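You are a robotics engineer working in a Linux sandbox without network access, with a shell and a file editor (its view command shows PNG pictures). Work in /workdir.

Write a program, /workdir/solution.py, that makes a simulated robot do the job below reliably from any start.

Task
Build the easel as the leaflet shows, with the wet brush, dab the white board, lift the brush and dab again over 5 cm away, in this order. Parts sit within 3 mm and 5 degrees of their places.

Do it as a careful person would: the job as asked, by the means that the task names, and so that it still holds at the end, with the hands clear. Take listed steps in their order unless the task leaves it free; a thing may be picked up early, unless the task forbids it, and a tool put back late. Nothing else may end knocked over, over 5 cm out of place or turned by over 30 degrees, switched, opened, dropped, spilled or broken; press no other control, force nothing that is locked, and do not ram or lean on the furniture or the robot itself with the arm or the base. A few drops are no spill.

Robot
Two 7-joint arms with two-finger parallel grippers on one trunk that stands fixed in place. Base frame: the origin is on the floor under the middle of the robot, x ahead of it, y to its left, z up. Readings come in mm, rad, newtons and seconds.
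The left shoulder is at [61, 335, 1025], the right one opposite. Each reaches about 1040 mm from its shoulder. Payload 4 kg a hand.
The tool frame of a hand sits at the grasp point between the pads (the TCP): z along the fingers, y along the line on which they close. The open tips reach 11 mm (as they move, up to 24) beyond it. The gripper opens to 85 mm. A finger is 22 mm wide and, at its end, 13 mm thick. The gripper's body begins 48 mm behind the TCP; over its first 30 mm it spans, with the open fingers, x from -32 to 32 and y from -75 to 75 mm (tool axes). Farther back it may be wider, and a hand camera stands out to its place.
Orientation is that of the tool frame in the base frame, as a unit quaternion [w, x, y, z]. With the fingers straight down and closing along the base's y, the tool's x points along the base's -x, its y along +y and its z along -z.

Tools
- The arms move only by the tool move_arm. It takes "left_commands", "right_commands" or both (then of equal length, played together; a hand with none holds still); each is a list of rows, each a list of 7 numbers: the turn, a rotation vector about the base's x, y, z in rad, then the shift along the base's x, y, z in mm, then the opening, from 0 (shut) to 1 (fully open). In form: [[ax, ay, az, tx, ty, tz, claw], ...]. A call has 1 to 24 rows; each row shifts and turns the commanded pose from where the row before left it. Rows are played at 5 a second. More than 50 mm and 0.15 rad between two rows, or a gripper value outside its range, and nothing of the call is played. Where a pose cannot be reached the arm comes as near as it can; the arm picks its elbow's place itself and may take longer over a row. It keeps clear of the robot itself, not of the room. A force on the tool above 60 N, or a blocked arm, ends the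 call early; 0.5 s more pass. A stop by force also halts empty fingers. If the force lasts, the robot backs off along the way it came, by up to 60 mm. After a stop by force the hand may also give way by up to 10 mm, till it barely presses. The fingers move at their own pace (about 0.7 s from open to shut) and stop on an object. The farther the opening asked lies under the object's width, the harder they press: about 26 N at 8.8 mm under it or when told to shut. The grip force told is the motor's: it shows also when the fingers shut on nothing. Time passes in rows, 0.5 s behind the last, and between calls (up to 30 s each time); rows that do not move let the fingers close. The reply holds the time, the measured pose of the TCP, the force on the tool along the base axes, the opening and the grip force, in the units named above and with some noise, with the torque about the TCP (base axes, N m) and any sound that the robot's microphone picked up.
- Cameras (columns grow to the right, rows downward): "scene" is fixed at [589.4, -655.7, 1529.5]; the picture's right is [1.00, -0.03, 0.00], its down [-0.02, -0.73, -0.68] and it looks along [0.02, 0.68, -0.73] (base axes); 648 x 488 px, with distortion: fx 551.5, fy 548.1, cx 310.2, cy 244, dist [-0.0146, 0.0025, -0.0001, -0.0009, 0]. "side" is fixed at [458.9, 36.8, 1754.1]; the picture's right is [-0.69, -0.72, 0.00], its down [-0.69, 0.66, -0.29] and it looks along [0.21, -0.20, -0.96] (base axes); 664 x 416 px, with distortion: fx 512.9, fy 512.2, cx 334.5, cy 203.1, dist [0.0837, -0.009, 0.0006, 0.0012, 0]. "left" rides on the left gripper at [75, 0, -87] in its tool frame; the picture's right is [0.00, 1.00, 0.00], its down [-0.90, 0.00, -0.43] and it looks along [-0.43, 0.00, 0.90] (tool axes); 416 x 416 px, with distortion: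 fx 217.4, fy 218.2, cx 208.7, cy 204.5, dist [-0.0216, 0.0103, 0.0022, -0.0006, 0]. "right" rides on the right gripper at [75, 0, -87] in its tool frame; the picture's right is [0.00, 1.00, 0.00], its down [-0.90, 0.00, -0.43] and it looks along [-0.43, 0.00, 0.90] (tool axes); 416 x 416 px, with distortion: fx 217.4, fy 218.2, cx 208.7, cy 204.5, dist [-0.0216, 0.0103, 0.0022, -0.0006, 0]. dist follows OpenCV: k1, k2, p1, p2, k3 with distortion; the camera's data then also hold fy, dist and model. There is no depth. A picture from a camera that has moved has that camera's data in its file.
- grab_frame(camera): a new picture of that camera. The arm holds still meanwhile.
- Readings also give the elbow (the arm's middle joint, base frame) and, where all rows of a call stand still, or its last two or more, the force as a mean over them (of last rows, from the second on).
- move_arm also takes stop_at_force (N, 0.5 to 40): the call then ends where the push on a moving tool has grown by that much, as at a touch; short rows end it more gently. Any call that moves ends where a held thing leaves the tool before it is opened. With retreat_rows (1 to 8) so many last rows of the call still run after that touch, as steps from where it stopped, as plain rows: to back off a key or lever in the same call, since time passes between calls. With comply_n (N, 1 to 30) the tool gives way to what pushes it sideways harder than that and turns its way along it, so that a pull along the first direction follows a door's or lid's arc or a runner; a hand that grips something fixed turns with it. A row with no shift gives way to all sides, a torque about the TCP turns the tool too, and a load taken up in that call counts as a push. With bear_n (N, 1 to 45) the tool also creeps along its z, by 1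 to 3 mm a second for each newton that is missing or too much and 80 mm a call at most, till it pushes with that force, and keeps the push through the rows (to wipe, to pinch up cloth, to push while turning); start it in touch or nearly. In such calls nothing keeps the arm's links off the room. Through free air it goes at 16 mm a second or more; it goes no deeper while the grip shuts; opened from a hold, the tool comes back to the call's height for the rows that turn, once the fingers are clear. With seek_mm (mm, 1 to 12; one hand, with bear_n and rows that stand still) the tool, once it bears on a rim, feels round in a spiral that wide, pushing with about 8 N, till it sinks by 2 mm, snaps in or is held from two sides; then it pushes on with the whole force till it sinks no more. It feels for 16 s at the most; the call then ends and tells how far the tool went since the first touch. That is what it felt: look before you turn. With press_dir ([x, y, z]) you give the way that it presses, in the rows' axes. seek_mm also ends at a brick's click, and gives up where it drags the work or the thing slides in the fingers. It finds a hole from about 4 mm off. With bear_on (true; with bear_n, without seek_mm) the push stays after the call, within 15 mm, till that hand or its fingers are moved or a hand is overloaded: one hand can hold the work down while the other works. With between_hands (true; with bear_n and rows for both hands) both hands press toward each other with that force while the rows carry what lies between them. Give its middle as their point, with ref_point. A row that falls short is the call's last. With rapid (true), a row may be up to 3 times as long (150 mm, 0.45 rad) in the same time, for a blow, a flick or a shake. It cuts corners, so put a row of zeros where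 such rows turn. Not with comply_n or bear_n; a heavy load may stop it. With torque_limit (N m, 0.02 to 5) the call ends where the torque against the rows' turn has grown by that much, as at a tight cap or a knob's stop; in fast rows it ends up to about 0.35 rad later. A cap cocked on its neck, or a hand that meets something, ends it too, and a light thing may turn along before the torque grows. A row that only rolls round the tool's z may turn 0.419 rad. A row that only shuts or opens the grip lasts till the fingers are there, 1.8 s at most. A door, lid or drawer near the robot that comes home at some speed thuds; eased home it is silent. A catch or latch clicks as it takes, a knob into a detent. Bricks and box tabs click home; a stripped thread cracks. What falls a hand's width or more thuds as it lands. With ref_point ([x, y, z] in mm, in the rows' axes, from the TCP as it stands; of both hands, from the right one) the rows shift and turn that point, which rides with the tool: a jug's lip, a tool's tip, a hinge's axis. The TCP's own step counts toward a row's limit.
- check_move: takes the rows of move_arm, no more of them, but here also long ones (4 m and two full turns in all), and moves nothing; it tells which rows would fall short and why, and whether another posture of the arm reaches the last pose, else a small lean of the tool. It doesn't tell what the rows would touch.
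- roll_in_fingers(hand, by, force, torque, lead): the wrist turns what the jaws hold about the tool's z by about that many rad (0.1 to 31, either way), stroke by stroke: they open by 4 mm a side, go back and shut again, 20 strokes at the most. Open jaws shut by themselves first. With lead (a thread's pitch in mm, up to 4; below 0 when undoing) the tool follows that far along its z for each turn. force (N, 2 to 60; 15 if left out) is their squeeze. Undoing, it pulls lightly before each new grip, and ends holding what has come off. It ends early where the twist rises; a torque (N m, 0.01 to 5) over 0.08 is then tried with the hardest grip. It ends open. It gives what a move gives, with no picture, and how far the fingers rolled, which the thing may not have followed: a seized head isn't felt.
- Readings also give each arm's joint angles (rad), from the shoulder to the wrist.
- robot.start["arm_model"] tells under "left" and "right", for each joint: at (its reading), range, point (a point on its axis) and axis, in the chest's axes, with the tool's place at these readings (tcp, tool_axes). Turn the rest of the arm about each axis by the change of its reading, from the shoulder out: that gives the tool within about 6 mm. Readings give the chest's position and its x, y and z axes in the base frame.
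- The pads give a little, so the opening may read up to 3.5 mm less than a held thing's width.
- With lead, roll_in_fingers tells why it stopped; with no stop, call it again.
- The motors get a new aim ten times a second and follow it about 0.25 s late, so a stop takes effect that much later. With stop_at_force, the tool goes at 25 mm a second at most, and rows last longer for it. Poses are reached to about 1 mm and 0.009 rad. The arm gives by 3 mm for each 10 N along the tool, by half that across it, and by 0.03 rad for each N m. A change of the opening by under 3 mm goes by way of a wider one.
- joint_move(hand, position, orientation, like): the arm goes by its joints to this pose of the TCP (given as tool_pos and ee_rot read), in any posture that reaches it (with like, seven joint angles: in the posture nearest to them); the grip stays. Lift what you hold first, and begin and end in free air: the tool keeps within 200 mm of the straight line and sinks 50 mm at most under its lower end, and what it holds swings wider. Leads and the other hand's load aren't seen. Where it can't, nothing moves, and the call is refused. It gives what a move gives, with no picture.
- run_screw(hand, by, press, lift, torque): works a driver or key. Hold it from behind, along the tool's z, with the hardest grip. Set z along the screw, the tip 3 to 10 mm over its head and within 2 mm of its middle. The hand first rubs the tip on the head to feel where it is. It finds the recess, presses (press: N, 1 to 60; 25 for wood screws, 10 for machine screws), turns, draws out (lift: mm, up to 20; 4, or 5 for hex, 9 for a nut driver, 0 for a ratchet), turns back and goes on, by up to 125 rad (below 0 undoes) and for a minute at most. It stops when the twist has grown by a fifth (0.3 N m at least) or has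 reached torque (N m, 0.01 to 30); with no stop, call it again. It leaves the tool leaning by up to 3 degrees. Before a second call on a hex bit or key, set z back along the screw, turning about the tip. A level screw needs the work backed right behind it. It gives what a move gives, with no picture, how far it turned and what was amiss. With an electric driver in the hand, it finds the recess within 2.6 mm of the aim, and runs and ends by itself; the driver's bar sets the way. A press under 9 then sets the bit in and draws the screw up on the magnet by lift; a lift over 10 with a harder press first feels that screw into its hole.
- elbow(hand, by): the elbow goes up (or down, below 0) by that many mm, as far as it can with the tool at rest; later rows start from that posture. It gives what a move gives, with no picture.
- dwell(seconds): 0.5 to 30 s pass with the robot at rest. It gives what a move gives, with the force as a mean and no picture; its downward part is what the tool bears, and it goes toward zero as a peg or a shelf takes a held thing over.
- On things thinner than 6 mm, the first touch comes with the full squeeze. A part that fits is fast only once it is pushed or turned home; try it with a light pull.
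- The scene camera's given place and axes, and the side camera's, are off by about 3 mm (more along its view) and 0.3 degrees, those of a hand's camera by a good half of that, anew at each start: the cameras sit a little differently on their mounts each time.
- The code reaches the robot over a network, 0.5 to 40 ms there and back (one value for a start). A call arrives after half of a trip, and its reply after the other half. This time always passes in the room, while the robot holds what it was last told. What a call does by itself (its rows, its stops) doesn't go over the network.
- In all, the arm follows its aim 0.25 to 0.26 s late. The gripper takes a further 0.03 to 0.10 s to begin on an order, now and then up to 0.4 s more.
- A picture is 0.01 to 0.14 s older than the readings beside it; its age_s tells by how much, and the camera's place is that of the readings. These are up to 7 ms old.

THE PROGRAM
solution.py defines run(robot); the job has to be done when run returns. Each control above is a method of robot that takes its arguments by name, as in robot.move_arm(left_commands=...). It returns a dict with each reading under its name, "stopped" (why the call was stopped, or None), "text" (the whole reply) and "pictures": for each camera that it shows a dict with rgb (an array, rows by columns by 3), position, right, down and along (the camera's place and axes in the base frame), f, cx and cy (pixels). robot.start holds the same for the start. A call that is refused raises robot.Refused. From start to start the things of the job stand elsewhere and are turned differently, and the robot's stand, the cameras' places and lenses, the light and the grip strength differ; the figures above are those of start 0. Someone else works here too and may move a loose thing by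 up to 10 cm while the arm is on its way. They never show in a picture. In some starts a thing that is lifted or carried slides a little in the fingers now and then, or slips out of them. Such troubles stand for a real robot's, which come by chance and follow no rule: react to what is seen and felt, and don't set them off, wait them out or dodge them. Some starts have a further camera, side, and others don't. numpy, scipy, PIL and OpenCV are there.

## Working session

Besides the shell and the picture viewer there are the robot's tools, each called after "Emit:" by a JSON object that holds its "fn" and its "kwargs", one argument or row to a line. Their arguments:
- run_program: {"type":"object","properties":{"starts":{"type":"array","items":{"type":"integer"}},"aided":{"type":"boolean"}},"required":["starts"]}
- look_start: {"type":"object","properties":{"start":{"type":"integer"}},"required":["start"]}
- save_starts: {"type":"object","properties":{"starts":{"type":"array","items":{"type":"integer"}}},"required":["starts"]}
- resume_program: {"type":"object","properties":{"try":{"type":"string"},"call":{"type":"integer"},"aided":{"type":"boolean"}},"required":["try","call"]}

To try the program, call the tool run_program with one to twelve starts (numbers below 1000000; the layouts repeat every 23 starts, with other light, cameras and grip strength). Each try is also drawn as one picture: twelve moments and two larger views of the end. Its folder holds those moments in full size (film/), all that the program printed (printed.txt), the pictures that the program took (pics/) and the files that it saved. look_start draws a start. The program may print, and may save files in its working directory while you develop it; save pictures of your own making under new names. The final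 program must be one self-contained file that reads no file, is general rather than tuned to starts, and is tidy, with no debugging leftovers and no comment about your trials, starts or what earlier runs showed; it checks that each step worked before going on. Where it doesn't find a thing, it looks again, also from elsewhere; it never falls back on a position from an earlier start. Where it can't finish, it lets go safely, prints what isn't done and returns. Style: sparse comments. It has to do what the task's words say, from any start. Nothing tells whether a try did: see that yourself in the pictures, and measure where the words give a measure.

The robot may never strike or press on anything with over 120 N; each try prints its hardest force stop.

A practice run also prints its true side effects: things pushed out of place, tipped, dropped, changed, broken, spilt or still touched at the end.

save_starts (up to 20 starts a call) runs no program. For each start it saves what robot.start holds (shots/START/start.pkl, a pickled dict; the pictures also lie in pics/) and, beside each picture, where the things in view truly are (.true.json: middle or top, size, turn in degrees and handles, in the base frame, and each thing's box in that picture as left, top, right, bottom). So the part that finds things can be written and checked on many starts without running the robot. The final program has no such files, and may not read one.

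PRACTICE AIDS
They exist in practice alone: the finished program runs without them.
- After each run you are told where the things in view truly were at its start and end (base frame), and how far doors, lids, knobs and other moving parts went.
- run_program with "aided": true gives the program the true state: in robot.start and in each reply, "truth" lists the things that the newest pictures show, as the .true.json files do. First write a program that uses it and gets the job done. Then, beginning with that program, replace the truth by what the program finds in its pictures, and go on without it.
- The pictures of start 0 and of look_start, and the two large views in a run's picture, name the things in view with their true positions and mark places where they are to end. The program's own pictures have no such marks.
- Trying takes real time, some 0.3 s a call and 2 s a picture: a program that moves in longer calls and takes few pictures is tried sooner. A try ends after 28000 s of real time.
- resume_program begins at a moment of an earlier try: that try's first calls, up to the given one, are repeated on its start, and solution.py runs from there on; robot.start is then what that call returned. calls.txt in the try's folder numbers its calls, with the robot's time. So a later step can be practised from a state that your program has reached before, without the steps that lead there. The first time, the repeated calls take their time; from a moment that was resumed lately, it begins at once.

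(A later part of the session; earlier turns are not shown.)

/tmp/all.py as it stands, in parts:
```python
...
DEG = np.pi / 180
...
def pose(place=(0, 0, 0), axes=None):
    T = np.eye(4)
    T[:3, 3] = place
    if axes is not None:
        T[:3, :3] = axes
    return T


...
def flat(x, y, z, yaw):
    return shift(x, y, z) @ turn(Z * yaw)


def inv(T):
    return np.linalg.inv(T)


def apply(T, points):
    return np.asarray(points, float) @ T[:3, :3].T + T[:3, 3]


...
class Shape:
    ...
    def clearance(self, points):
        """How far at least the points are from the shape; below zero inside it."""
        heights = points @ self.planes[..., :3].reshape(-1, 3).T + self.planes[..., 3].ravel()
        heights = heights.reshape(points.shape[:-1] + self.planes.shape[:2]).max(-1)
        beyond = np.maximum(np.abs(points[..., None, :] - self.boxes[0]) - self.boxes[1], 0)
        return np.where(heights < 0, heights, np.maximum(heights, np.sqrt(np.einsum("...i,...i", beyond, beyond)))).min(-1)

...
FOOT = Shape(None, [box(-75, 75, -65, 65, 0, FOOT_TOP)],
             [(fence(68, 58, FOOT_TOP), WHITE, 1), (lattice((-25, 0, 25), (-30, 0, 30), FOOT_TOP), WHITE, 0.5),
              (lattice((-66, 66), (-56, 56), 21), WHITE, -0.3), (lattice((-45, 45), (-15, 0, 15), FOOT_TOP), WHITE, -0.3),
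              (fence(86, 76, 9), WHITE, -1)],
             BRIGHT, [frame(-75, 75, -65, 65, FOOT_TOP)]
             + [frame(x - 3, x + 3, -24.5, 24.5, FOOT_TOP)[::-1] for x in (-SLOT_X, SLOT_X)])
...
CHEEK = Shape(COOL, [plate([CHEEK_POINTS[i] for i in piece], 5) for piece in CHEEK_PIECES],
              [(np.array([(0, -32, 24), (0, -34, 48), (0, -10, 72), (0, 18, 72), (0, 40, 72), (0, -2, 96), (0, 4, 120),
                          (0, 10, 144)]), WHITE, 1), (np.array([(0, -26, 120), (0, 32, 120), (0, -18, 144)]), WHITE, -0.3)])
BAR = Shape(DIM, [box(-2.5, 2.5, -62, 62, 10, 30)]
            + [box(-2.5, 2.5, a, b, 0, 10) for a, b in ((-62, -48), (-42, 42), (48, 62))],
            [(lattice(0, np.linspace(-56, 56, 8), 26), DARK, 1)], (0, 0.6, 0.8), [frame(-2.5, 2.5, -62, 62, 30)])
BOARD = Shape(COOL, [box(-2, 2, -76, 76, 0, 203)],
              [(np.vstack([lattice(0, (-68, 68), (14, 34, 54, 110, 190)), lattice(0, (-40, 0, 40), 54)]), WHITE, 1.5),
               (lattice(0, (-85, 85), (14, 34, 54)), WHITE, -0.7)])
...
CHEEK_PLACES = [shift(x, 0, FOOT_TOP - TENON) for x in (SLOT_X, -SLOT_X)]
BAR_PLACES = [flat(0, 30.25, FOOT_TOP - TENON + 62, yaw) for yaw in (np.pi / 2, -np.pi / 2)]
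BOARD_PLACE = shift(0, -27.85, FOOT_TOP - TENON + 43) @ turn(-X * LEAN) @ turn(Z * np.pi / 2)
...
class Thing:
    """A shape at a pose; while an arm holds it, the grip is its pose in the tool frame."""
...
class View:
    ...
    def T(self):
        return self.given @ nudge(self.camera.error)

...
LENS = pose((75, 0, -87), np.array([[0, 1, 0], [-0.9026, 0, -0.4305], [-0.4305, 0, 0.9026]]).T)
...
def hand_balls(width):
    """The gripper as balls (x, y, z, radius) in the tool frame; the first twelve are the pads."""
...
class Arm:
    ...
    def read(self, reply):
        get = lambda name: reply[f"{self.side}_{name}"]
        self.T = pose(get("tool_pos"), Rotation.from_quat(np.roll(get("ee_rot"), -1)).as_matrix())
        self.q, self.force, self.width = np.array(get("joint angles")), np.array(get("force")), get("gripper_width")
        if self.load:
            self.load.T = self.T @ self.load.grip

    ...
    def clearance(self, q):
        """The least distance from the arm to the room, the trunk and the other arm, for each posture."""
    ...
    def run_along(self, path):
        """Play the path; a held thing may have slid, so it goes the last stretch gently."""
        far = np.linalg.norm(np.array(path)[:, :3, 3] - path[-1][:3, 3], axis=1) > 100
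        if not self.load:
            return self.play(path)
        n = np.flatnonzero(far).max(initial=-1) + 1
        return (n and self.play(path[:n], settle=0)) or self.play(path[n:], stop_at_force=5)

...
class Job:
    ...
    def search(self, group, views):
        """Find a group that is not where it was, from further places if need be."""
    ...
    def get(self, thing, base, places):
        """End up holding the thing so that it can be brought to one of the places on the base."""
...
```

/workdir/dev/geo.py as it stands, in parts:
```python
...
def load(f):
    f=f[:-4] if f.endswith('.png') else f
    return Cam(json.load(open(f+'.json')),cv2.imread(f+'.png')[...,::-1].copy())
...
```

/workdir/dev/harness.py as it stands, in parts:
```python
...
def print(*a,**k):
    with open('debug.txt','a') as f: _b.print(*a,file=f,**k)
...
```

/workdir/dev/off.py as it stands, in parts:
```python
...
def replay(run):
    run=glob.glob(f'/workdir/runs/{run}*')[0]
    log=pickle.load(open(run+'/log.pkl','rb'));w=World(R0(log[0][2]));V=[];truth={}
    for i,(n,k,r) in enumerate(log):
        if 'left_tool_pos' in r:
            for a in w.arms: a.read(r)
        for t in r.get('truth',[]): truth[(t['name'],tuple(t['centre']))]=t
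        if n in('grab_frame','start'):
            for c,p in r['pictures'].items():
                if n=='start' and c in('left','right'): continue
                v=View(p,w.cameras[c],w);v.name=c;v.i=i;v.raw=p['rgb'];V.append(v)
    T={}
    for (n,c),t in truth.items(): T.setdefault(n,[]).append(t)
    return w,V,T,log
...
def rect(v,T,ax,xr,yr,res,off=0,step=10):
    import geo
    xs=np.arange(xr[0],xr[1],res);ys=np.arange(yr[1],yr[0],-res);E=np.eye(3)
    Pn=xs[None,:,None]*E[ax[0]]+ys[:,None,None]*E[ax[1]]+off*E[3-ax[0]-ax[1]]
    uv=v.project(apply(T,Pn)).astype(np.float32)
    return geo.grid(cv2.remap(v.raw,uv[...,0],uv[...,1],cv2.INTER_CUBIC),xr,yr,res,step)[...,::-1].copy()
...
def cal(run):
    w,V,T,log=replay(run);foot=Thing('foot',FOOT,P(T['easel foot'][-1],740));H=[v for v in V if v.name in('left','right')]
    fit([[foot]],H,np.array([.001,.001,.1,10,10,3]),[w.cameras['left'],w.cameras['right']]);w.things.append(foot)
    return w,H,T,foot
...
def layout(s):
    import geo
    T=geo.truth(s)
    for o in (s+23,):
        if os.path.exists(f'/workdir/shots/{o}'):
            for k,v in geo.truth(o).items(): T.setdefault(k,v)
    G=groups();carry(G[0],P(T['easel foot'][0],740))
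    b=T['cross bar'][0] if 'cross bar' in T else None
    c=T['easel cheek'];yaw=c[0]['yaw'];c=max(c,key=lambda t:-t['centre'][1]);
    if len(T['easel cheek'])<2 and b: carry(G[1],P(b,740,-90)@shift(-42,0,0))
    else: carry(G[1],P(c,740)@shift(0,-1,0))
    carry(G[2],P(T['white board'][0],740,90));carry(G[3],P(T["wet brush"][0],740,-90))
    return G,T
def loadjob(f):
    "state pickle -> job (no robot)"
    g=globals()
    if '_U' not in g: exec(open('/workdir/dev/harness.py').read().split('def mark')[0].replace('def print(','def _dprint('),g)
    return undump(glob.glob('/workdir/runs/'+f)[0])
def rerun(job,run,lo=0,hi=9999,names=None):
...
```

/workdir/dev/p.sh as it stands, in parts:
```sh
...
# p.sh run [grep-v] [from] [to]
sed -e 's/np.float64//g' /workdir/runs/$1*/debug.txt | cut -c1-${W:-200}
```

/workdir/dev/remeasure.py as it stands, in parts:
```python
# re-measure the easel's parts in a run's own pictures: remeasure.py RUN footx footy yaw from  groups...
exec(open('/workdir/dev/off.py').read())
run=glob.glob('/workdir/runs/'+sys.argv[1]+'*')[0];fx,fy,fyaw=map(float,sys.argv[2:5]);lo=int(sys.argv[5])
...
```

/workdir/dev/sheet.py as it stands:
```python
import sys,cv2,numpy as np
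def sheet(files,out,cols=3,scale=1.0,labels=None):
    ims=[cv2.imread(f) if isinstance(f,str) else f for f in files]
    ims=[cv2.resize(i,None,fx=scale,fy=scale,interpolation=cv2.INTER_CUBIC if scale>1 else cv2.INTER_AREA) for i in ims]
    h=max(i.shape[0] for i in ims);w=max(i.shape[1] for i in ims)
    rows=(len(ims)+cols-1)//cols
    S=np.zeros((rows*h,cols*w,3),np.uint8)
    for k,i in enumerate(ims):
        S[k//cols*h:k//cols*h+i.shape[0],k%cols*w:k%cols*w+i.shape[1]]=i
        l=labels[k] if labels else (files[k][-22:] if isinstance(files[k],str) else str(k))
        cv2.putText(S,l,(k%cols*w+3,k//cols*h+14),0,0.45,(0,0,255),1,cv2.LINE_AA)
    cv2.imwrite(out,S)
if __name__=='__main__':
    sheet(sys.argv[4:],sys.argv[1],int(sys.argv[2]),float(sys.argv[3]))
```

View /workdir/out/p.png

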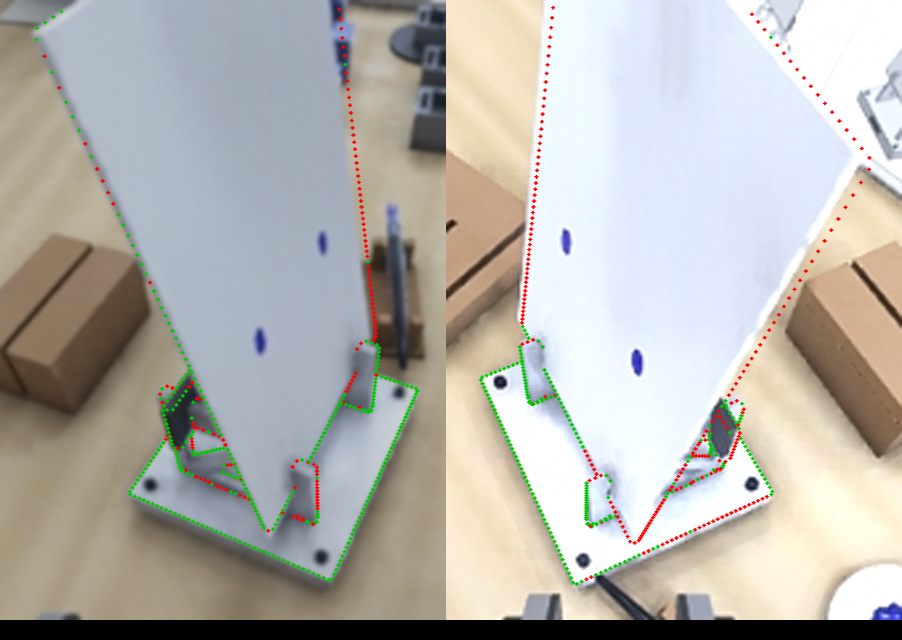

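```bash
cd /workdir; ls runs/043_start105/pics | tail -2; python dev/remeasure.py 043_start105 580 0 -98 290 | tail -22;  ls runs/043_start111/pics | tail -2; python dev/remeasure.py 043_start111 618 72 -102 220 | tail -22
```

```text
425_right.json
425_right.png
[297] foot 0.34/48 [ 0.2 -0.   0.3] | c- 0.66/29 [ 0.7 -0.  -0.1] | bar 0.66/71 [ 0.3 -0.8  0. ]
[312, 313] foot 0.97/83 [ 0.   0.2 -0.1]
[319, 320] foot 0.96/136 [-0.1  0.2  0. ] | c+ 0.51/28 [ 0.5 -0.3  0.5] | c- 0.53/46 [-0.5 -0.2  0.8] | bar 0.97/105 [ 0.7  0.1 -0. ]
[324, 325] foot 0.92/208 [0.2 0.  0. ] | c+ 0.62/34 [-0.2 -0.6  0.7] | c- 0.58/62 [-1.  -0.6  1.1] | bar 0.85/34 [ 0.6 -0.3  0.2] | board 0.61/144 [-0.8 -1.2  1.1]
[328, 329] foot 0.95/134 [-0.1 -0.1  0. ] | c+ 0.53/30 [ 0.5 -0.4  0.5] | c- 0.54/45 [-0.9 -0.5  0.8] | bar 0.96/104 [ 0.7 -0.2 -0. ]
[332, 333] foot 0.92/210 [-0.   0.1  0.1] | c+ 0.61/33 [-0.1 -0.9  0.2] | c- 0.57/61 [-1.3 -0.5  0.9] | bar 0.88/40 [ 0.6 -0.3  0.3] | board 0.52/123 [-1.9 -1.3  0.4]
[337, 338] foot 0.95/133 [-0.1 -0.1  0. ] | c+ 0.50/28 [ 0.1 -0.3  0.6] | c- 0.53/45 [-0.7 -0.6  0.8] | bar 0.98/106 [ 0.7 -0.4 -0. ]
[343, 344] foot 0.96/136 [-0.1  0.1 -0. ] | c+ 0.50/27 [ 0.4 -0.4  0.8] | c- 0.56/50 [-0.4 -0.2  1.1] | bar 0.99/106 [ 0.8 -0.   0.1]
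[348, 349] foot 0.93/199 [-0. -0. -0.] | c+ 0.68/41 [-0.7 -0.3  1.1] | c- 0.58/65 [-1.1 -0.7  0.8] | bar 1.00/41 [ 0.3 -0.5  0.5] | board 0.57/137 [ 0.8 -1.5  1. ]
[353, 354] foot 0.96/223 [-0.1 -0.   0.1] | c+ 0.70/42 [-1.1 -0.1  0.8] | c- 0.60/65 [-0.6 -0.5  0.7] | board 0.68/167 [1.3 0.3 0.8]
[359] foot 0.76/111 [ 0.2  0.  -0. ] | c+ 0.68/32 [ 0.1 -0.3  0.1] | bar 0.78/48 [-0.5 -0.6 -0.1]
[371] foot 0.92/80 [-0.  -0.2 -0. ]
[376, 377] foot 0.87/187 [-0.2  0.1 -0. ] | c+ 0.77/40 [ 0.1 -0.3  0.5] | bar 0.95/45 [-0.2 -0.8  1. ] | board 0.85/136 [ 1.8 -0.   1.6]
[384, 385] foot 0.58/123 [-0.1  0.  -0.2] | c- 0.56/25 [-0.4 -0.4  1.1] | bar 1.00/28 [0.8 0.2 0.1] | board 0.68/144 [ 0.9 -0.5  1.7]
[389] foot 0.85/105 [0.2 0.2 0. ] | bar 1.00/28 [1.  0.4 0.2] | board 0.78/115 [2.7 1.  1.3]
[392, 393] foot 0.54/114 [-0.   0.1 -0.1] | c- 0.52/30 [-0.5  0.3  0.5] | bar 1.00/28 [0.9 0.3 0.1] | board 0.60/127 [ 0.6 -0.9  1.3]
[398] foot 0.84/104 [ 0.2  0.2 -0. ] | bar 0.96/27 [1.2 0.9 0.3] | board 0.72/107 [2.4 0.7 1.1]
[403] foot 0.88/78 [ 0.  -0.1  0. ] | c+ 0.73/26 [0.7 0.4 0.3]
[408] foot 0.95/72 [0.1 0.  0. ]
[413] foot 0.89/82 [-0.5  0.  -0. ]
[420] foot 0.91/110 [ 0.2 -0.3  0. ] | c- 0.81/28 [1.1 0.8 0.4] | bar 0.97/31 [1.  0.6 0.2] | board 0.67/75 [3.4 1.4 0.3]
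[425] foot 0.92/138 [-0. -0. -0.] | c+ 0.72/39 [0.2 0.7 0. ] | bar 0.78/52 [-0.5  0.3  0. ] | board 0.92/102 [-0.2  1.5 -0.5]
357_right.json
357_right.png
[ 618.07   72.12  740.   -102.29   -0.      0.  ] [-0.    0.    0.   -0.3  -2.13 -2.6 ] [-0.01  0.   -0.   -0.19 -0.06 -0.92]
[224] foot 0.88/106 [0.1 0.2 0.1] | c- 0.68/36 [ 0.4 -0.1  0.4]
[229, 230] foot 0.95/209 [-0.2 -0.   0.1] | c- 0.77/49 [-0.1 -0.3  0.7]
[236, 237] foot 0.93/192 [-0.1  0.1 -0. ]
[242, 243] foot 0.93/202 [-0.3  0.1 -0. ]
[252, 253] foot 0.92/199 [ 0. -0. -0.] | c- 0.71/33 [ 0.1 -0.4  0.8] | bar 0.53/63 [ 0.5 -1.   0.1]
[256, 257] foot 0.94/203 [-0.2  0.1  0. ] | bar 0.82/98 [ 0.5 -0.6  0.1]
[262] foot 0.47/63 [ 0.5 -1.6 -0. ] | c+ 0.59/25 [-1.2 -1.1  0.5] | c- 0.68/25 [-1.3  0.2 -0.2] | bar 0.93/95 [-1.1 -1.2  0.2]
[270] foot 0.88/91 [-0.4  0.2 -0.2] | c- 0.80/39 [-1.5 -0.4 -0.2] | bar 0.94/61 [-0.8 -1.1  0.3]
[275, 276] foot 0.95/180 [-0.1 -0.1 -0.2] | c+ 0.81/31 [-0.9 -0.9  0.1] | c- 0.82/51 [-0.3 -0.5  0.7] | bar 0.99/112 [-0.5 -1.5  0.2]
[283, 284] foot 0.70/167 [-0.   0.4  0. ] | bar 0.84/53 [-0.2 -0.2  0. ]
[287, 288] foot 0.74/184 [-0.2  0.3  0.1] | c+ 0.61/32 [-1.1 -0.2  1.3] | c- 0.65/43 [-1.   0.3  0.9] | bar 0.87/106 [-1.  -0.4  0.5] | board 0.59/152 [-1.1 -0.3  0.5]
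[291, 292] foot 0.84/208 [-0.4  0.2  0.1] | c+ 0.76/47 [-0.4 -0.1  0.7] | c- 0.62/65 [-0.7 -0.1  0.7] | bar 0.95/136 [-1.1 -0.4  0.2] | board 0.91/260 [-1.7  0.2  0.4]
[297] foot 0.90/106 [-0.1 -0.5 -0.1]
[311, 312] foot 0.83/106 [ 0.3 -0.  -0. ] | board 0.88/133 [-0.5  0.9  0.3]
[317, 318] foot 0.79/175 [ 0.1 -0.1 -0.2] | board 0.58/149 [-2.1 -1.1  0.7]
[322] foot 0.82/101 [ 0.2 -0.2  0.1] | board 0.78/118 [-0.1  1.4 -0.1]
[325, 326] foot 0.78/171 [ 0.3  0.1 -0. ]
[331] foot 0.82/101 [ 0.4 -0.2  0.1] | board 0.50/76 [-1.9 -0.   0.5]
[353, 357] foot 0.96/264 [0.2 0.1 0. ] | c+ 0.80/51 [-0.4  0.5  0.7] | c- 0.83/45 [-0.1  0.5  0.4] | bar 0.82/80 [-0.  -0.3  1.8] | board 0.88/197 [-1.5  0.4  0.6]
```

```bash
cd /workdir; cat > /tmp/lat.py <<'E'
exec(open('/workdir/dev/off.py').read())
import re
for d in sorted(glob.glob('/workdir/runs/04[012]*')):
    log=pickle.load(open(d+'/log.pkl','rb'));txt=open(d+'/debug.txt').read()
    m=re.search(r'== board call (\d+)',txt)
    if not m: continue
    nb=int(m.group(1));sec=txt[txt.index('== bar'):m.start()]
    seated=re.findall(r'seated \[([^\]]*)\]',sec);ver=re.findall(r'verify board \S+ \[[^\]]*\] \[([^\]]*)\]',txt)
    def truth(lo,hi):
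        L=None
        for c,k,r in log[lo:hi]:
            tr={t['name']:t for t in r.get('truth',[])}
            if 'easel foot' in tr and 'white board' in tr: L=tr
        if not L: return np.nan
        f=L['easel foot'];return apply(inv(flat(*f['centre'][:2],740,f['yaw']*DEG)),L['white board']['centre'])[0]
    s=np.array(seated[-1].split(),float);v=[np.array(x.split(),float) for x in ver]
    print(d[-7:],len(seated),'seated rot %5.2f lat %5.2f bottom %5.2f'%(s[0],s[4],s[4]+s[0]*DEG*101),'| verify rot %5.2f lat %5.2f'%(v[0][0],v[0][4]),'true %5.1f'%-truth(nb-2,nb+3),'| end rot %5.2f lat %5.2f true %5.1f'%(v[-1][0],v[-1][4],-truth(nb,9999)))
print([t for t in log[-3][2].get('truth',[])][:1]);print(BOARD_PLACE.round(2))
E
python /tmp/lat.py
```

```text
start23 1 seated rot -0.17 lat -0.13 bottom -0.43 | verify rot -0.14 lat -0.16 true  -1.1 | end rot -0.14 lat -0.53 true  -1.1
start24 1 seated rot  0.33 lat  0.77 bottom  1.35 | verify rot -0.51 lat  1.11 true   1.6 | end rot -0.00 lat  2.28 true   2.9
start27 2 seated rot  0.02 lat  1.23 bottom  1.27 | verify rot -0.16 lat  0.86 true   1.6 | end rot  0.27 lat  2.52 true   1.9
start29 1 seated rot -0.11 lat  0.85 bottom  0.66 | verify rot -0.10 lat  0.26 true   0.7 | end rot -0.04 lat  0.69 true   0.8
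start32 1 seated rot  0.02 lat -1.06 bottom -1.02 | verify rot -0.19 lat -0.26 true  -1.2 | end rot -0.19 lat -0.26 true   1.9
start33 1 seated rot -0.06 lat -0.44 bottom -0.55 | verify rot  0.02 lat -0.08 true  -1.0 | end rot -0.07 lat -0.65 true  -1.0
start34 1 seated rot  0.15 lat  0.32 bottom  0.58 | verify rot -0.15 lat  0.35 true   0.7 | end rot  0.10 lat  1.13 true   0.8
start35 1 seated rot -0.44 lat -0.15 bottom -0.93 | verify rot  0.02 lat -0.77 true  -1.2 | end rot  0.02 lat -0.77 true 114.0
start37 1 seated rot  0.11 lat  0.00 bottom  0.19 | verify rot  0.10 lat -0.12 true  -1.4 | end rot -0.06 lat -0.93 true  -1.2
start39 1 seated rot -0.42 lat  0.70 bottom -0.04 | verify rot -0.14 lat -0.02 true  -1.2 | end rot  0.16 lat -0.52 true  -1.1
start42 1 seated rot -0.06 lat  0.22 bottom  0.11 | verify rot  0.04 lat -0.07 true  -0.4 | end rot  0.01 lat  0.09 true  -0.2
start43 1 seated rot -0.06 lat -0.99 bottom -1.10 | verify rot -0.09 lat -0.29 true  -1.2 | end rot -0.21 lat -0.48 true  -1.1
start44 1 seated rot -0.06 lat  0.57 bottom  0.46 | verify rot -0.04 lat  0.06 true  -0.3 | end rot -0.16 lat -1.17 true  -1.2
start45 1 seated rot  0.20 lat  0.48 bottom  0.83 | verify rot  0.07 lat  0.24 true   0.0 | end rot  0.07 lat  0.24 true  -0.0
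start48 1 seated rot  0.11 lat -1.09 bottom -0.90 | verify rot -0.02 lat -0.13 true  -0.2 | end rot  0.21 lat  0.01 true  -0.1
start49 1 seated rot  0.48 lat  0.81 bottom  1.66 | verify rot  0.26 lat  0.54 true   1.8 | end rot -0.12 lat  0.29 true   2.0
start51 1 seated rot  0.75 lat -0.66 bottom  0.66 | verify rot  0.21 lat  0.29 true   0.8 | end rot -0.05 lat -0.03 true  -0.2
start55 1 seated rot -0.14 lat  0.53 bottom  0.28 | verify rot -0.10 lat  0.01 true   0.1 | end rot -0.11 lat  0.10 true   0.1
start58 1 seated rot -0.21 lat -0.95 bottom -1.32 | verify rot -0.14 lat -0.72 true  -1.2 | end rot -0.21 lat -0.64 true  -1.1
start46 1 seated rot  0.04 lat  0.62 bottom  0.69 | verify rot  0.06 lat  0.21 true   0.8 | end rot  0.05 lat  0.31 true   0.9
start47 2 seated rot  0.36 lat -0.59 bottom  0.04 | verify rot -0.21 lat -0.14 true  -0.6 | end rot  0.28 lat  0.50 true  -0.3
start50 1 seated rot -0.01 lat  0.14 bottom  0.12 | verify rot -0.14 lat  0.10 true  -0.2 | end rot -0.05 lat  0.38 true  -0.2
start52 1 seated rot -0.04 lat -0.45 bottom -0.52 | verify rot  0.01 lat -0.20 true  -1.3 | end rot -0.15 lat -0.91 true  -1.1
start53 1 seated rot  0.14 lat -0.87 bottom -0.62 | verify rot  0.02 lat -0.13 true  -1.2 | end rot -0.11 lat -0.55 true  -1.1
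start54 1 seated rot  0.04 lat -0.16 bottom -0.09 | verify rot -0.01 lat -0.17 true  -1.0 | end rot -0.09 lat -0.76 true  -1.0
start56 1 seated rot -0.01 lat -1.30 bottom -1.32 | verify rot  0.09 lat -0.39 true  -1.0 | end rot  0.28 lat -0.58 true  -1.0
start57 1 seated rot -0.12 lat  0.60 bottom  0.39 | verify rot -0.22 lat  0.23 true   0.8 | end rot -0.15 lat  0.51 true   0.8
start59 2 seated rot -0.24 lat -0.43 bottom -0.85 | verify rot  0.02 lat -0.34 true  -0.2 | end rot  0.12 lat  0.22 true  -0.1
start61 2 seated rot  0.17 lat -0.44 bottom -0.14 | verify rot  0.11 lat  0.11 true  -0.9 | end rot -0.11 lat -0.50 true  -0.9
start64 2 seated rot  0.01 lat  0.07 bottom  0.09 | verify rot -0.20 lat  0.15 true  -0.3 | end rot  0.17 lat  0.03 true  -1.3
start68 1 seated rot -0.01 lat -0.17 bottom -0.19 | verify rot -0.09 lat -0.00 true  -0.9 | end rot -0.25 lat -0.05 true  -0.9
[{'name': 'easel foot', 'centre': [624.0, 6.0, 752.0], 'size': [150.0, 130.0, 23.0], 'yaw': -87.0, 'tilt': 0, 'foot_top_z': [740.0, 763.0]}]
[[  0.    -1.     0.     0.  ]
 [  0.97   0.     0.26 -27.85]
 [ -0.26  -0.     0.97  49.  ]
 [  0.     0.     0.     1.  ]]
```

```bash
cd /workdir; cat > /tmp/when.py <<'E'
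exec(open('/workdir/dev/off.py').read())
import re
for run in sys.argv[1:]:
    d=glob.glob('/workdir/runs/'+run)[0];log=pickle.load(open(d+'/log.pkl','rb'));txt=open(d+'/debug.txt').read()
    marks=re.findall(r'== (\w+) call (\d+)',txt);print(run,marks);nb=int(dict(marks)['board']);last=None;F=None
    for i,(c,k,r) in enumerate(log):
        tr={}
        for t in r.get('truth',[]): tr.setdefault(t['name'],[]).append(t)
        if 'easel foot' in tr: f=tr['easel foot'][0];F=flat(*f['centre'][:2],740,f['yaw']*DEG)
        if i>=nb-6 and 'white board' in tr and len(tr.get('easel cheek',[]))==2 and 'cross bar' in tr:
            s=' '.join(f"{n[-5:]} {apply(inv(F),t['centre']).round(1)} {t['tilt']}" for n in('easel cheek','cross bar','white board') for t in tr[n])
            if s!=last: print(i,s);last=s
E
python /tmp/when.py 040_start24 040_start27 041_start44; sed -n '/== board/,$p' runs/040_start24/debug.txt | cut -c1-170
```

```text
040_start24 [('survey', '46'), ('foot', '109'), ('c0', '146'), ('c1', '182'), ('bar', '231'), ('board', '266'), ('d0', '296'), ('d1', '316'), ('back', '339'), ('check', '351'), ('end', '351')]
260 cheek [-45.2   0.8  88. ] 0 cheek [43.7  0.8 88. ] 1 s bar [-0.5 29.1 84. ] 0 board [ -1.3  -2.5 149. ] 75
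261 cheek [-45.2   0.8  88. ] 0 cheek [43.7  0.8 88. ] 0 s bar [-0.5 29.1 84. ] 0 board [ -1.3  -2.5 149. ] 75
263 cheek [-45.2   0.8  88. ] 0 cheek [45.9  0.4 88. ] 1 s bar [ 0.4 29.4 84. ] 0 board [ -1.6  -1.5 148. ] 75
294 cheek [-45.5   1.8  88. ] 1 cheek [45.   3.3 89. ] 1 s bar [-1.1 31.  84. ] 1 board [ -3.5   1.  149. ] 74
295 cheek [-45.2   0.8  88. ] 0 cheek [45.6  1.4 88. ] 1 s bar [ 0.4 29.4 84. ] 0 board [ -1.6  -1.5 148. ] 75
314 cheek [-45.8   2.7  89. ] 1 cheek [45.3  2.3 89. ] 1 s bar [-0.2 31.3 84. ] 1 board [ -2.5   1.3 149. ] 74
315 cheek [-45.5   1.8  88. ] 0 cheek [44.6  1.1 88. ] 0 s bar [-0.8 30.1 84. ] 0 board [ -2.9  -0.9 148. ] 75
040_start27 [('survey', '81'), ('foot', '129'), ('c0', '168'), ('c1', '213'), ('bar', '258'), ('board', '299'), ('d0', '327'), ('d1', '353'), ('back', '377'), ('check', '390'), ('end', '390')]
293 cheek [-44.9   0.6  88. ] 0 cheek [45.3  1.6 88. ] 0 s bar [-0.3 30.1 84. ] 0 board [ -1.4  -2.5 148. ] 75
296 cheek [-44.9   0.6  88. ] 0 cheek [45.3  1.6 88. ] 0 s bar [-0.3 30.1 84. ] 0 board [ -1.6  -1.5 148. ] 74
325 cheek [-44.9   0.6  88. ] 0 cheek [45.1  2.5 88. ] 0 s bar [-0.3 30.1 84. ] 0 board [ -1.9  -0.6 148. ] 74
326 cheek [-44.9   0.6  88. ] 0 cheek [45.1  2.5 88. ] 0 s bar [-0.3 30.1 84. ] 0 board [ -1.6  -1.5 148. ] 74
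351 cheek [-44.5   2.8  89. ] 1 cheek [45.1  2.5 88. ] 0 s bar [ 0.4 31.3 84. ] 1 board [ -1.2   0.7 148. ] 74
352 cheek [-45.2   1.6  88. ] 0 cheek [45.1  2.5 88. ] 0 s bar [-0.3 30.1 84. ] 0 board [ -1.9  -0.6 148. ] 75
041_start44 [('survey', '39'), ('foot', '74'), ('c0', '103'), ('c1', '195'), ('bar', '231'), ('board', '261'), ('d0', '288'), ('d1', '295'), ('back', '310'), ('check', '319'), ('end', '319')]
255 cheek [-44.9   1.2  88. ] 0 cheek [44.5  0.7 88. ] 0 s bar [-0.1 29.4 84. ] 0 board [  0.7  -3.9 148. ] 75
258 cheek [-45.9   1.   88. ] 0 cheek [44.5  0.7 88. ] 0 s bar [-0.1 29.4 84. ] 0 board [  0.3  -2.  148. ] 74
286 cheek [-45.1   2.2  88. ] 1 cheek [45.4  1.9 89. ] 1 s bar [-0.3 30.4 84. ] 1 board [  1.    0.2 148. ] 74
287 cheek [-45.9   1.   88. ] 0 cheek [45.5  0.9 88. ] 0 s bar [-0.1 29.4 84. ] 0 board [  1.2  -0.8 148. ] 75
293 cheek [-45.1   2.2  88. ] 0 cheek [45.5  0.9 88. ] 1 s bar [-0.3 30.4 84. ] 0 board [  2.1  -0.6 148. ] 75
294 cheek [-45.1   2.2  88. ] 0 cheek [44.5  0.7 88. ] 0 s bar [-0.3 30.4 84. ] 0 board [  1.2  -0.8 148. ] 75
== board call 266 t 520 cpu 121 [np.float64(0.75), np.float64(0.77), np.float64(0.86), np.float64(0.91)]
   stayed brush rest 0.89 [ 97. 102. 119. 136.] [ 1.96 -0.77 -0.    0.55]
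   there brush 0.9 [123. 136.]
   hold brush right 42 0.5 0.0 11 [ 0.64  0.93  0.4   1.18 -0.11  1.24  0.98]
   stayed brush rest 0.86 [105. 116. 122. 144.] [-0.51  0.38  0.   -0.13]
   there brush 0.88 [126. 144.]
   approach None [-1.07  1.01  0.27 -0.32 -0.08  0.09] [-0.4  0.4 -1.1]
   width 11.2 [0.1 0.3 0. ]
   lifted None 11.2 [0.2 0.4 0.1]
   load brush 0.78 [-1.01 -0.24  2.08 -0.29 -1.92 -0.01] [38. 41. 51. 90. 50. 50. 16. 17.]
   stayed foot 0.7 [134. 179.   7.  16.  17.  31.   5.  15. 137. 186.] [-1.83  0.06  0.    0.03]
   load brush 0.72 [-0.88 -0.49  1.52  0.03  0.8   0.01] [80. 92. 50. 86.]
   dab None [ -0.76 -34.52  89.93] [-0.5  0.2  0.5]
   paint 1.0 78 0.24 0.56
   mark [ -2.3  -36.2   88.96]
== d0 call 296 t 571 cpu 126 [np.float64(0.92), np.float64(0.65), np.float64(0.95), np.float64(0.89)]
Setback: the brush cannot be passed to the other hand.
    Traceback (most recent call last):
  File "solution.py", line 1982, in attempt
    return step()
  File "solution.py", line 1896, in dab
    self.get(brush, foot, [dab_pose(0, 20, azimuth, dip) for azimuth, dip in ((0, 10), (25, 10), (-25, 10), (0, -5))])
    ~~~~~~~~^^^^^^^^^^^^^^^^^^^^^^^^^^^^^^^^^^^^^^^^^^^^^^^^^^^^^^^^^^^^^^^^^^^^^^^^^^^^^^^^^^^^^^^^^^^^^^^^^^^^^^^^^^
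  File "solution.py", line 1698, in get
    self.hand_over(thing, base, places)
    ~~~~~~~~~~~~~~^^^^^^^^^^^^^^^^^^^^^
  File "solution.py", line 1683, in hand_over
    raise Trouble(f"the {thing.name} cannot be passed to the other hand")
<run_path>.Trouble: the brush cannot be passed to the other hand

   load brush 0.77 [ 0.08 -0.62  1.22  0.17 -0.42  0.  ] [ 0.  0. 53. 82. 73. 79.  0.  0.]
   stayed foot 0.55 [128. 182.  18.  27.   2.  14.   3.  15.  54. 135.] [ 0.47  0.22 -0.   -0.18]
   with overview 0.81
   load brush 0.75 [-0.21  0.87 -1.77  0.14  0.48  0.  ] [76. 90. 58. 87.]
   dab None [ 0.12 34.37 91.04] [-0.9  0.1 -0.1]
   paint 1.0 176 0.22 0.68
   mark [-2.3  33.49 89.91]
== d1 call 316 t 605 cpu 134 [np.float64(0.87), np.float64(0.75), np.float64(0.93), np.float64(0.98), (0.42, 0.15), (0.41, 0.82)]
Setback: the brush cannot be passed to the other hand.
    Traceback (most recent call last):
  File "solution.py", line 1982, in attempt
    return step()
  File "solution.py", line 1807, in install
    self.get(thing, base, places)
    ~~~~~~~~^^^^^^^^^^^^^^^^^^^^^
  File "solution.py", line 1698, in get
    self.hand_over(thing, base, places)
    ~~~~~~~~~~~~~~^^^^^^^^^^^^^^^^^^^^^
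  File "solution.py", line 1683, in hand_over
    raise Trouble(f"the {thing.name} cannot be passed to the other hand")
<run_path>.Trouble: the brush cannot be passed to the other hand

   load brush 0.77 [ 0.44 -0.5   1.81  0.19 -0.35  0.01] [ 0.  0. 50. 82. 73. 76.  0.  0.]
   stayed brush rest 0.95 [197. 208.] [-0.39 -0.47  0.    0.05]
   load brush 0.81 [ 0.44  0.66 -2.19  0.14 -0.29 -0.  ] [56. 58. 11. 13. 68. 96.]
   above [ 0.08 -0.18 -0.32 -0.42 -0.14 12.93]
   down True [-0.22  0.13  0.14 -0.06 -0.26  0.9 ] [0.3 0.  0.5]
   load brush 0.58 [-0.04 -0.28 -0.78  0.04 -0.88  0.  ] [ 9. 81.  7. 27. 33. 49.]
   seated [-1.1   0.13  0.18 -0.1  -0.54  0.12] [0.3 0.  0.5]
   stayed brush rest 0.81 [226. 252. 209. 271.] [-0.25  0.02  0.    0.19]
   verify brush 0.8 [219. 275.] [-0.12  0.05  0.02  0.08 -0.7   2.36]
== back call 339 t 646 cpu 151 [np.float64(0.87), np.float64(0.74), np.float64(0.93), np.float64(0.98)]
   stayed foot 0.71 [250. 271.  45.  65.  40.  53.  76. 101.  91. 214.] [ 1.17 -0.14 -0.   -0.21]
   verify cheek 0.73 [47. 64.] [ 0.47 -0.55  0.19  0.23 -0.25  0.12]
   verify cheek 0.8 [43. 53.] [ 0.45  0.43  0.53  0.69 -0.1   0.36]
   verify cross bar 0.76 [75. 99.] [ 0.78 -1.25 -0.15 -0.61  0.1   1.34]
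   verify board 0.79 [171. 216.] [-0.   -0.72  0.03 -0.08  2.28 -0.32]
== check call 351 t 670 cpu 153 
== end call 351 t 670 cpu 153 
```

```bash
cd /workdir; cat > /tmp/c106.py <<'E'
exec(open('/workdir/dev/off.py').read())
run='/workdir/runs/043_start106';F=flat(647.5,98.2,740,-103.6*DEG)
parts=[Thing('foot',FOOT,F),Thing('c+',CHEEK,F@CHEEK_PLACES[0]),Thing('c-',CHEEK,F@CHEEK_PLACES[1]),Thing('bar',BAR,F@BAR_PLACES[0]),Thing('board',BOARD,F@BOARD_PLACE)]
ims=[]
for f in sorted(glob.glob(run+'/pics/*right.json')):
    n=int(os.path.basename(f)[:3])
    if n<300: continue
    p=json.load(open(f));C=pose(p['position'],np.array([p[k] for k in('right','down','along')]).T);T=C@inv(LENS);H=hand_balls(20)
    c=apply(T,H[:,:3]);o=[]
    for t in parts:
        d=t.shape.clearance(apply(inv(t.T),c))-H[:,3];o.append(f'{t.name} {d.min():.0f}({d.argmin()})')
    print(n,T[:3,3].round(),T[:3,2].round(2),T[:3,0].round(2),*o)
for n in('309_right','316_right','347_right','352_right','356_right','361_right'):
    for f in glob.glob(f'{run}/pics/{n}.png'): ims.append(cv2.imread(f))
print(sorted(os.path.basename(f) for f in glob.glob(run+'/pics/3[0-9]*.png')))
cv2.imwrite('/workdir/out/p.png',np.hstack(ims[:4]))
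E
python /tmp/c106.py
```

```text
303 [ 496. -101.  930.] [ 0.35  0.18 -0.92] [0.81 0.43 0.39] foot 204(3) c+ 173(3) c- 257(3) bar 205(3) board 152(44)
306 [ 498. -102.  928.] [ 0.35  0.18 -0.92] [0.81 0.43 0.39] foot 202(3) c+ 172(3) c- 256(3) bar 203(3) board 150(44)
309 [ 499. -106.  929.] [ 0.35  0.18 -0.92] [0.82 0.43 0.39] foot 205(3) c+ 175(3) c- 259(3) bar 205(3) board 152(44)
316 [591. -33. 835.] [ 0.03 -0.25 -0.97] [ 0.11 -0.96  0.26] foot 77(1) c+ 27(41) c- 101(42) bar 48(27) board 12(34)
324 [592. -50. 817.] [ 0.03 -0.27 -0.96] [ 0.1  -0.96  0.27] foot 80(1) c+ 27(41) c- 111(42) bar 53(27) board 16(41)
330 [511.  96. 907.] [ 0.08 -0.02 -1.  ] [ 0.97 -0.24  0.08] foot 139(3) c+ 88(44) c- 112(44) bar 156(3) board 63(44)
337 [525. 164. 910.] [ 0.08 -0.02 -1.  ] [ 0.97 -0.24  0.08] foot 143(2) c+ 115(44) c- 92(44) bar 158(3) board 66(44)
347 [593. -47. 816.] [ 0.02 -0.25 -0.97] [ 0.1  -0.96  0.25] foot 77(1) c+ 25(41) c- 110(42) bar 51(27) board 14(41)
351 [589. -41. 816.] [ 0.04 -0.26 -0.97] [ 0.14 -0.96  0.26] foot 72(1) c+ 25(41) c- 107(42) bar 43(27) board 18(34)
356 [589. -37. 776.] [ 0.04 -0.27 -0.96] [ 0.14 -0.95  0.28] foot 52(13) c+ 18(41) c- 101(42) bar 28(31) board 10(35)
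361 [586. -20. 833.] [ 0.04 -0.28 -0.96] [ 0.14 -0.95  0.28] foot 68(1) c+ 23(31) c- 90(42) bar 37(27) board -1(31)
369 [544. -33. 961.] [ 0.43  0.54 -0.73] [0.46 0.57 0.69] foot 191(1) c+ 102(3) c- 180(3) bar 153(2) board 85(2)
['300_scene.png', '301_side.png', '303_right.png', '306_right.png', '309_right.png', '316_right.png', '317_scene.png', '318_side.png', '323_left.png', '324_right.png', '325_scene.png', '326_side.png', '329_left.png', '330_right.png', '334_left.png', '336_left.png', '337_right.png', '342_left.png', '345_scene.png', '346_side.png', '347_right.png', '349_scene.png', '350_side.png', '351_right.png', '354_scene.png', '355_side.png', '356_right.png', '359_scene.png', '360_side.png', '361_right.png', '366_left.png', '369_right.png']
```

```bash
cd /workdir; for r in runs/04[12]_*; do echo "$(basename $r) $(grep -A1 '   dab ' $r/debug.txt | grep -v '^--' | sed 's/   dab //; s/\] \[.*//; s/   paint//' | awk '{printf "%s | ", $0}' | tr -s ' ' | cut -c1-200)"; done; cat > /tmp/push.py <<'E'
exec(open('/workdir/dev/off.py').read())
import re
for d in sorted(glob.glob('/workdir/runs/04[12]*')):
    log=pickle.load(open(d+'/log.pkl','rb'));txt=open(d+'/debug.txt').read()
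    marks=dict(re.findall(r'== (\w+) call (\d+)',txt));o=[]
    if 'board' not in marks: continue
    for i,(c,k,r) in enumerate(log):
        if i>int(marks['board']) and k.get('stop_at_force')==2:
            tr={t['name']:t for t in r.get('truth',[])};b={}
            for j in range(i-1,i-8,-1):
                b={t['name']:t for t in log[j][2].get('truth',[])}
                if 'white board' in b: break
            if 'white board' in tr and 'white board' in b: o.append(np.linalg.norm(np.subtract(tr['white board']['centre'],b['white board']['centre'])).round(1))
    print(d[-2:],*o,end=' | ')
E
python /tmp/push.py
```

```text
041_start37 [ -0.62 -34.66 90.21 | 1.0 186 0.22 0.73 | [-0.78 35.9 89.87 | 1.0 201 0.21 0.72 | 
041_start39 [ -0.1 -35.07 88.53 | 1.0 155 0.21 0.69 | [-0.22 36.29 90.69 | 1.0 164 0.18 0.7 | 
041_start41 
041_start42 [ -0.2 -33.93 91.41 | 1.0 124 0.2 0.52 | [ 0.03 36.47 89.11 | 1.0 221 0.19 0.69 | 
041_start43 [ -0.04 -34.45 89.66 | 1.0 0 0.23 0.23 | [ 2.36 -34.84 90.85 | 1.0 0 0.22 0.23 | [ 1.88 -33.82 90.75 | 1.0 0 0.23 0.23 | [ 4.1 -35.55 90.79 | 1.0 180 0.23 0.54 | [ 0.24 36.21 90.72 | 1.0 0 0.22 0.23 |
041_start44 [ -0.1 -35.36 90.65 | 1.0 113 0.2 0.61 | [-1.04 34.32 90.91 | 1.0 195 0.2 0.74 | 
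041_start45 [ -1.08 -34.21 90.08 | 1.0 0 0.23 0.31 | [ 1.36 -35.15 89.49 | 1.0 0 0.23 0.31 | [ 2.08 -34.45 89.5 | 1.0 0 0.21 0.3 | [ 3.79 -34.93 90.76 | 1.0 0 0.23 0.32 | [ -0.68 -34.23 90.14 | 1.0 0 0.22 0.34 | 
041_start48 [ -0.87 -34.82 90.51 | 1.0 101 0.2 0.46 | [-0.71 36.85 90.02 | 1.0 51 0.2 0.46 | 
041_start49 [ -1.12 -35.16 89.22 | 1.0 222 0.2 0.54 | [-0.53 33.4 88.88 | 1.0 322 0.14 0.65 | 
041_start51 [ -0.31 -34.08 89.98 | 1.0 117 0.17 0.58 | [-1.32 37.34 90.59 | 1.0 132 0.16 0.72 | 
041_start55 [ 0.05 -34.43 89.93 | 1.0 90 0.17 0.33 | [-0.62 35.59 89.86 | 1.0 163 0.11 0.39 | 
041_start58 [ -0.74 -35.41 87.9 | 1.0 108 0.17 0.57 | [ 0.3 36.04 90.66 | 1.0 74 0.1 0.64 | 
042_start46 [ -0.09 -36.13 89.27 | 1.0 168 0.21 0.34 | [ 1.1 36.77 90.38 | 1.0 132 0.2 0.45 | 
042_start47 [ -0.31 -33.24 90.76 | 1.0 276 0.22 0.75 | [-0.98 37.77 90.96 | 1.0 270 0.2 0.77 | 
042_start50 [ -0.76 -35.16 89.82 | 1.0 169 0.18 0.55 | [-0.92 36.15 89.87 | 1.0 189 0.15 0.65 | 
042_start52 [ -0.31 -34.67 89.64 | 1.0 124 0.18 0.3 | [-0.47 36.8 89.44 | 1.0 130 0.13 0.36 | 
042_start53 [ -1.23 -35.95 91.65 | 1.0 287 0.22 0.48 | [-0.86 36.55 89.08 | 1.0 294 0.21 0.77 | 
042_start54 [ -1.51 -34.45 90.29 | 1.0 285 0.2 0.35 | [-0.87 36.03 89.72 | 1.0 296 0.2 0.49 | 
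042_start56 [ -0.71 -34.14 90.91 | 1.0 25 0.18 0.23 | [-0.54 37.14 90.26 | 1.0 204 0.18 0.42 | 
042_start57 [ -0.61 -36.16 89.59 | 1.0 210 0.19 0.52 | [-1.62 34.95 90.01 | 1.0 124 0.18 0.5 | 
042_start59 [ -1.26 -35.87 88.78 | 1.0 270 0.2 0.45 | [-0.59 35.26 92.29 | 1.0 277 0.19 0.73 | 
042_start61 [ -0.53 -35.52 89.05 | 1.0 246 0.22 0.34 | [-1. 37.58 90.14 | 1.0 192 0.19 0.4 | 
042_start64 [ -0.9 -34.72 88.26 | 1.0 292 0.22 0.55 | [-1.13 37.46 90.56 | 1.0 112 0.2 0.53 | 
042_start68 [ -0.97 -35.59 91.04 | 1.0 237 0.19 0.37 | [-1.08 36.32 89.74 | 1.0 170 0.15 0.47 | 
37 3.3 2.2 | 39 2.0 1.0 | 42 2.0 1.0 | 43 4.2 6.3 6.3 7.3 3.3 4.2 5.5 3.3 | 44 2.2 1.0 | 45 0.0 4.1 3.3 6.4 2.0 3.2 1.4 3.2 5.1 6.4 0.0 3.2 5.2 7.3 0.0 2.2 4.2 7.3 0.0 1.4 4.1 6.4 1.0 3.2 4.2 6.3 0.0 3.2 4.1 7.3 | 48 0.0 1.0 | 49 3.7 5.1 | 51 1.4 2.0 | 55 6.2 5.1 | 58 1.0 3.3 | 46 1.0 2.2 | 47 3.0 1.4 | 50 1.0 1.0 | 52 1.0 0.0 | 53 4.2 3.3 | 54 1.4 1.0 | 56 1.0 2.0 | 57 1.0 1.4 | 59 1.0 1.0 | 61 3.0 1.0 | 64 1.4 1.0 | 68 1.4 1.0 | 
```

```bash
cd /workdir; cat > /tmp/m43.py <<'E'
exec(open('/workdir/dev/off.py').read())
import re
run='041_start43';job=loadjob(run+'/state_board.pkl');w=job.world
d='/workdir/runs/'+run;txt=open(d+'/debug.txt').read();marks=dict(re.findall(r'== (\w+) call (\d+)',txt))
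V,log=rerun(job,run,int(marks['board']),int(marks['d1']),['left','right'])
dabs=[i for i,(c,k,r) in enumerate(log) if i>int(marks['board']) and k.get('stop_at_force')==2]
ims=[]
for i in dabs[:8]:
    r=log[i][2];tr={t['name']:t for t in r['truth']};print(i,r['right_force'],r['left_force'],[(n,tr[n]['centre'],tr[n]['tilt']) for n in('white board','wet brush','easel foot') if n in tr],r['text'][-150:].replace('\n',' ') if i==dabs[0] else '')
    v=[v for v in V if v.i==i+2][0];ims.append(cv2.resize(rect(v,job.foot.T@BOARD_PLACE,(1,2),(-70,70),(60,120),.4,-2.3,20),None,fx=.9,fy=.9))
cv2.imwrite('/workdir/out/p.png',np.vstack([np.hstack(ims[:4]),np.hstack(ims[4:8])]))
E
python /tmp/m43.py
```

```text
338 [-0.3, -0.1, -0.9] [0.1, -0.4, -0.5] [('white board', [576.0, 12.0, 889.0], 73), ('wet brush', [477.0, -13.0, 891.0], 10), ('easel foot', [574.0, 12.0, 752.0], 0)] allow a turn about the tool's z of: [5.934, -0.698] chest position: [0.1, 0.0, 1024.8] chest axes: [[1.0, 0.0, 0.0], [0.0, 1.0, 0.0], [0.0, 0.0, 1.0]]
345 [-1.0, 0.4, 0.1] [0.2, 0.3, 0.2] [('white board', [578.0, 11.0, 890.0], 72), ('wet brush', [480.0, -14.0, 892.0], 10), ('easel foot', [574.0, 12.0, 752.0], 0)] 
352 [0.0, 0.0, -0.4] [0.4, 0.1, -0.4] [('white board', [578.0, 11.0, 890.0], 73), ('wet brush', [480.0, -13.0, 891.0], 10), ('easel foot', [574.0, 12.0, 752.0], 0)] 
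359 [0.9, -0.7, -0.9] [0.6, -0.1, -0.2] [('white board', [580.0, 10.0, 890.0], 72), ('wet brush', [482.0, -15.0, 891.0], 10), ('easel foot', [574.0, 12.0, 752.0], 0)] 
367 [-0.7, 0.5, 0.0] [0.0, 0.3, 0.1] [('white board', [576.0, 9.0, 889.0], 73), ('wet brush', [484.0, 57.0, 891.0], 10), ('easel foot', [574.0, 12.0, 752.0], 0)] 
374 [-0.4, 0.7, -0.7] [-0.5, -0.4, -0.1] [('white board', [577.0, 10.0, 889.0], 73), ('wet brush', [486.0, 56.0, 892.0], 10), ('easel foot', [574.0, 12.0, 752.0], 0)] 
381 [0.1, 0.0, 0.4] [-0.3, 0.2, -0.2] [('white board', [578.0, 10.0, 890.0], 73), ('wet brush', [486.0, 56.0, 890.0], 10), ('easel foot', [574.0, 12.0, 752.0], 0)] 
388 [-0.1, -0.3, 0.3] [-0.2, 0.2, -0.7] [('white board', [576.0, 10.0, 889.0], 74), ('wet brush', [485.0, 57.0, 866.0], 5), ('easel foot', [574.0, 12.0, 752.0], 0)] 
```

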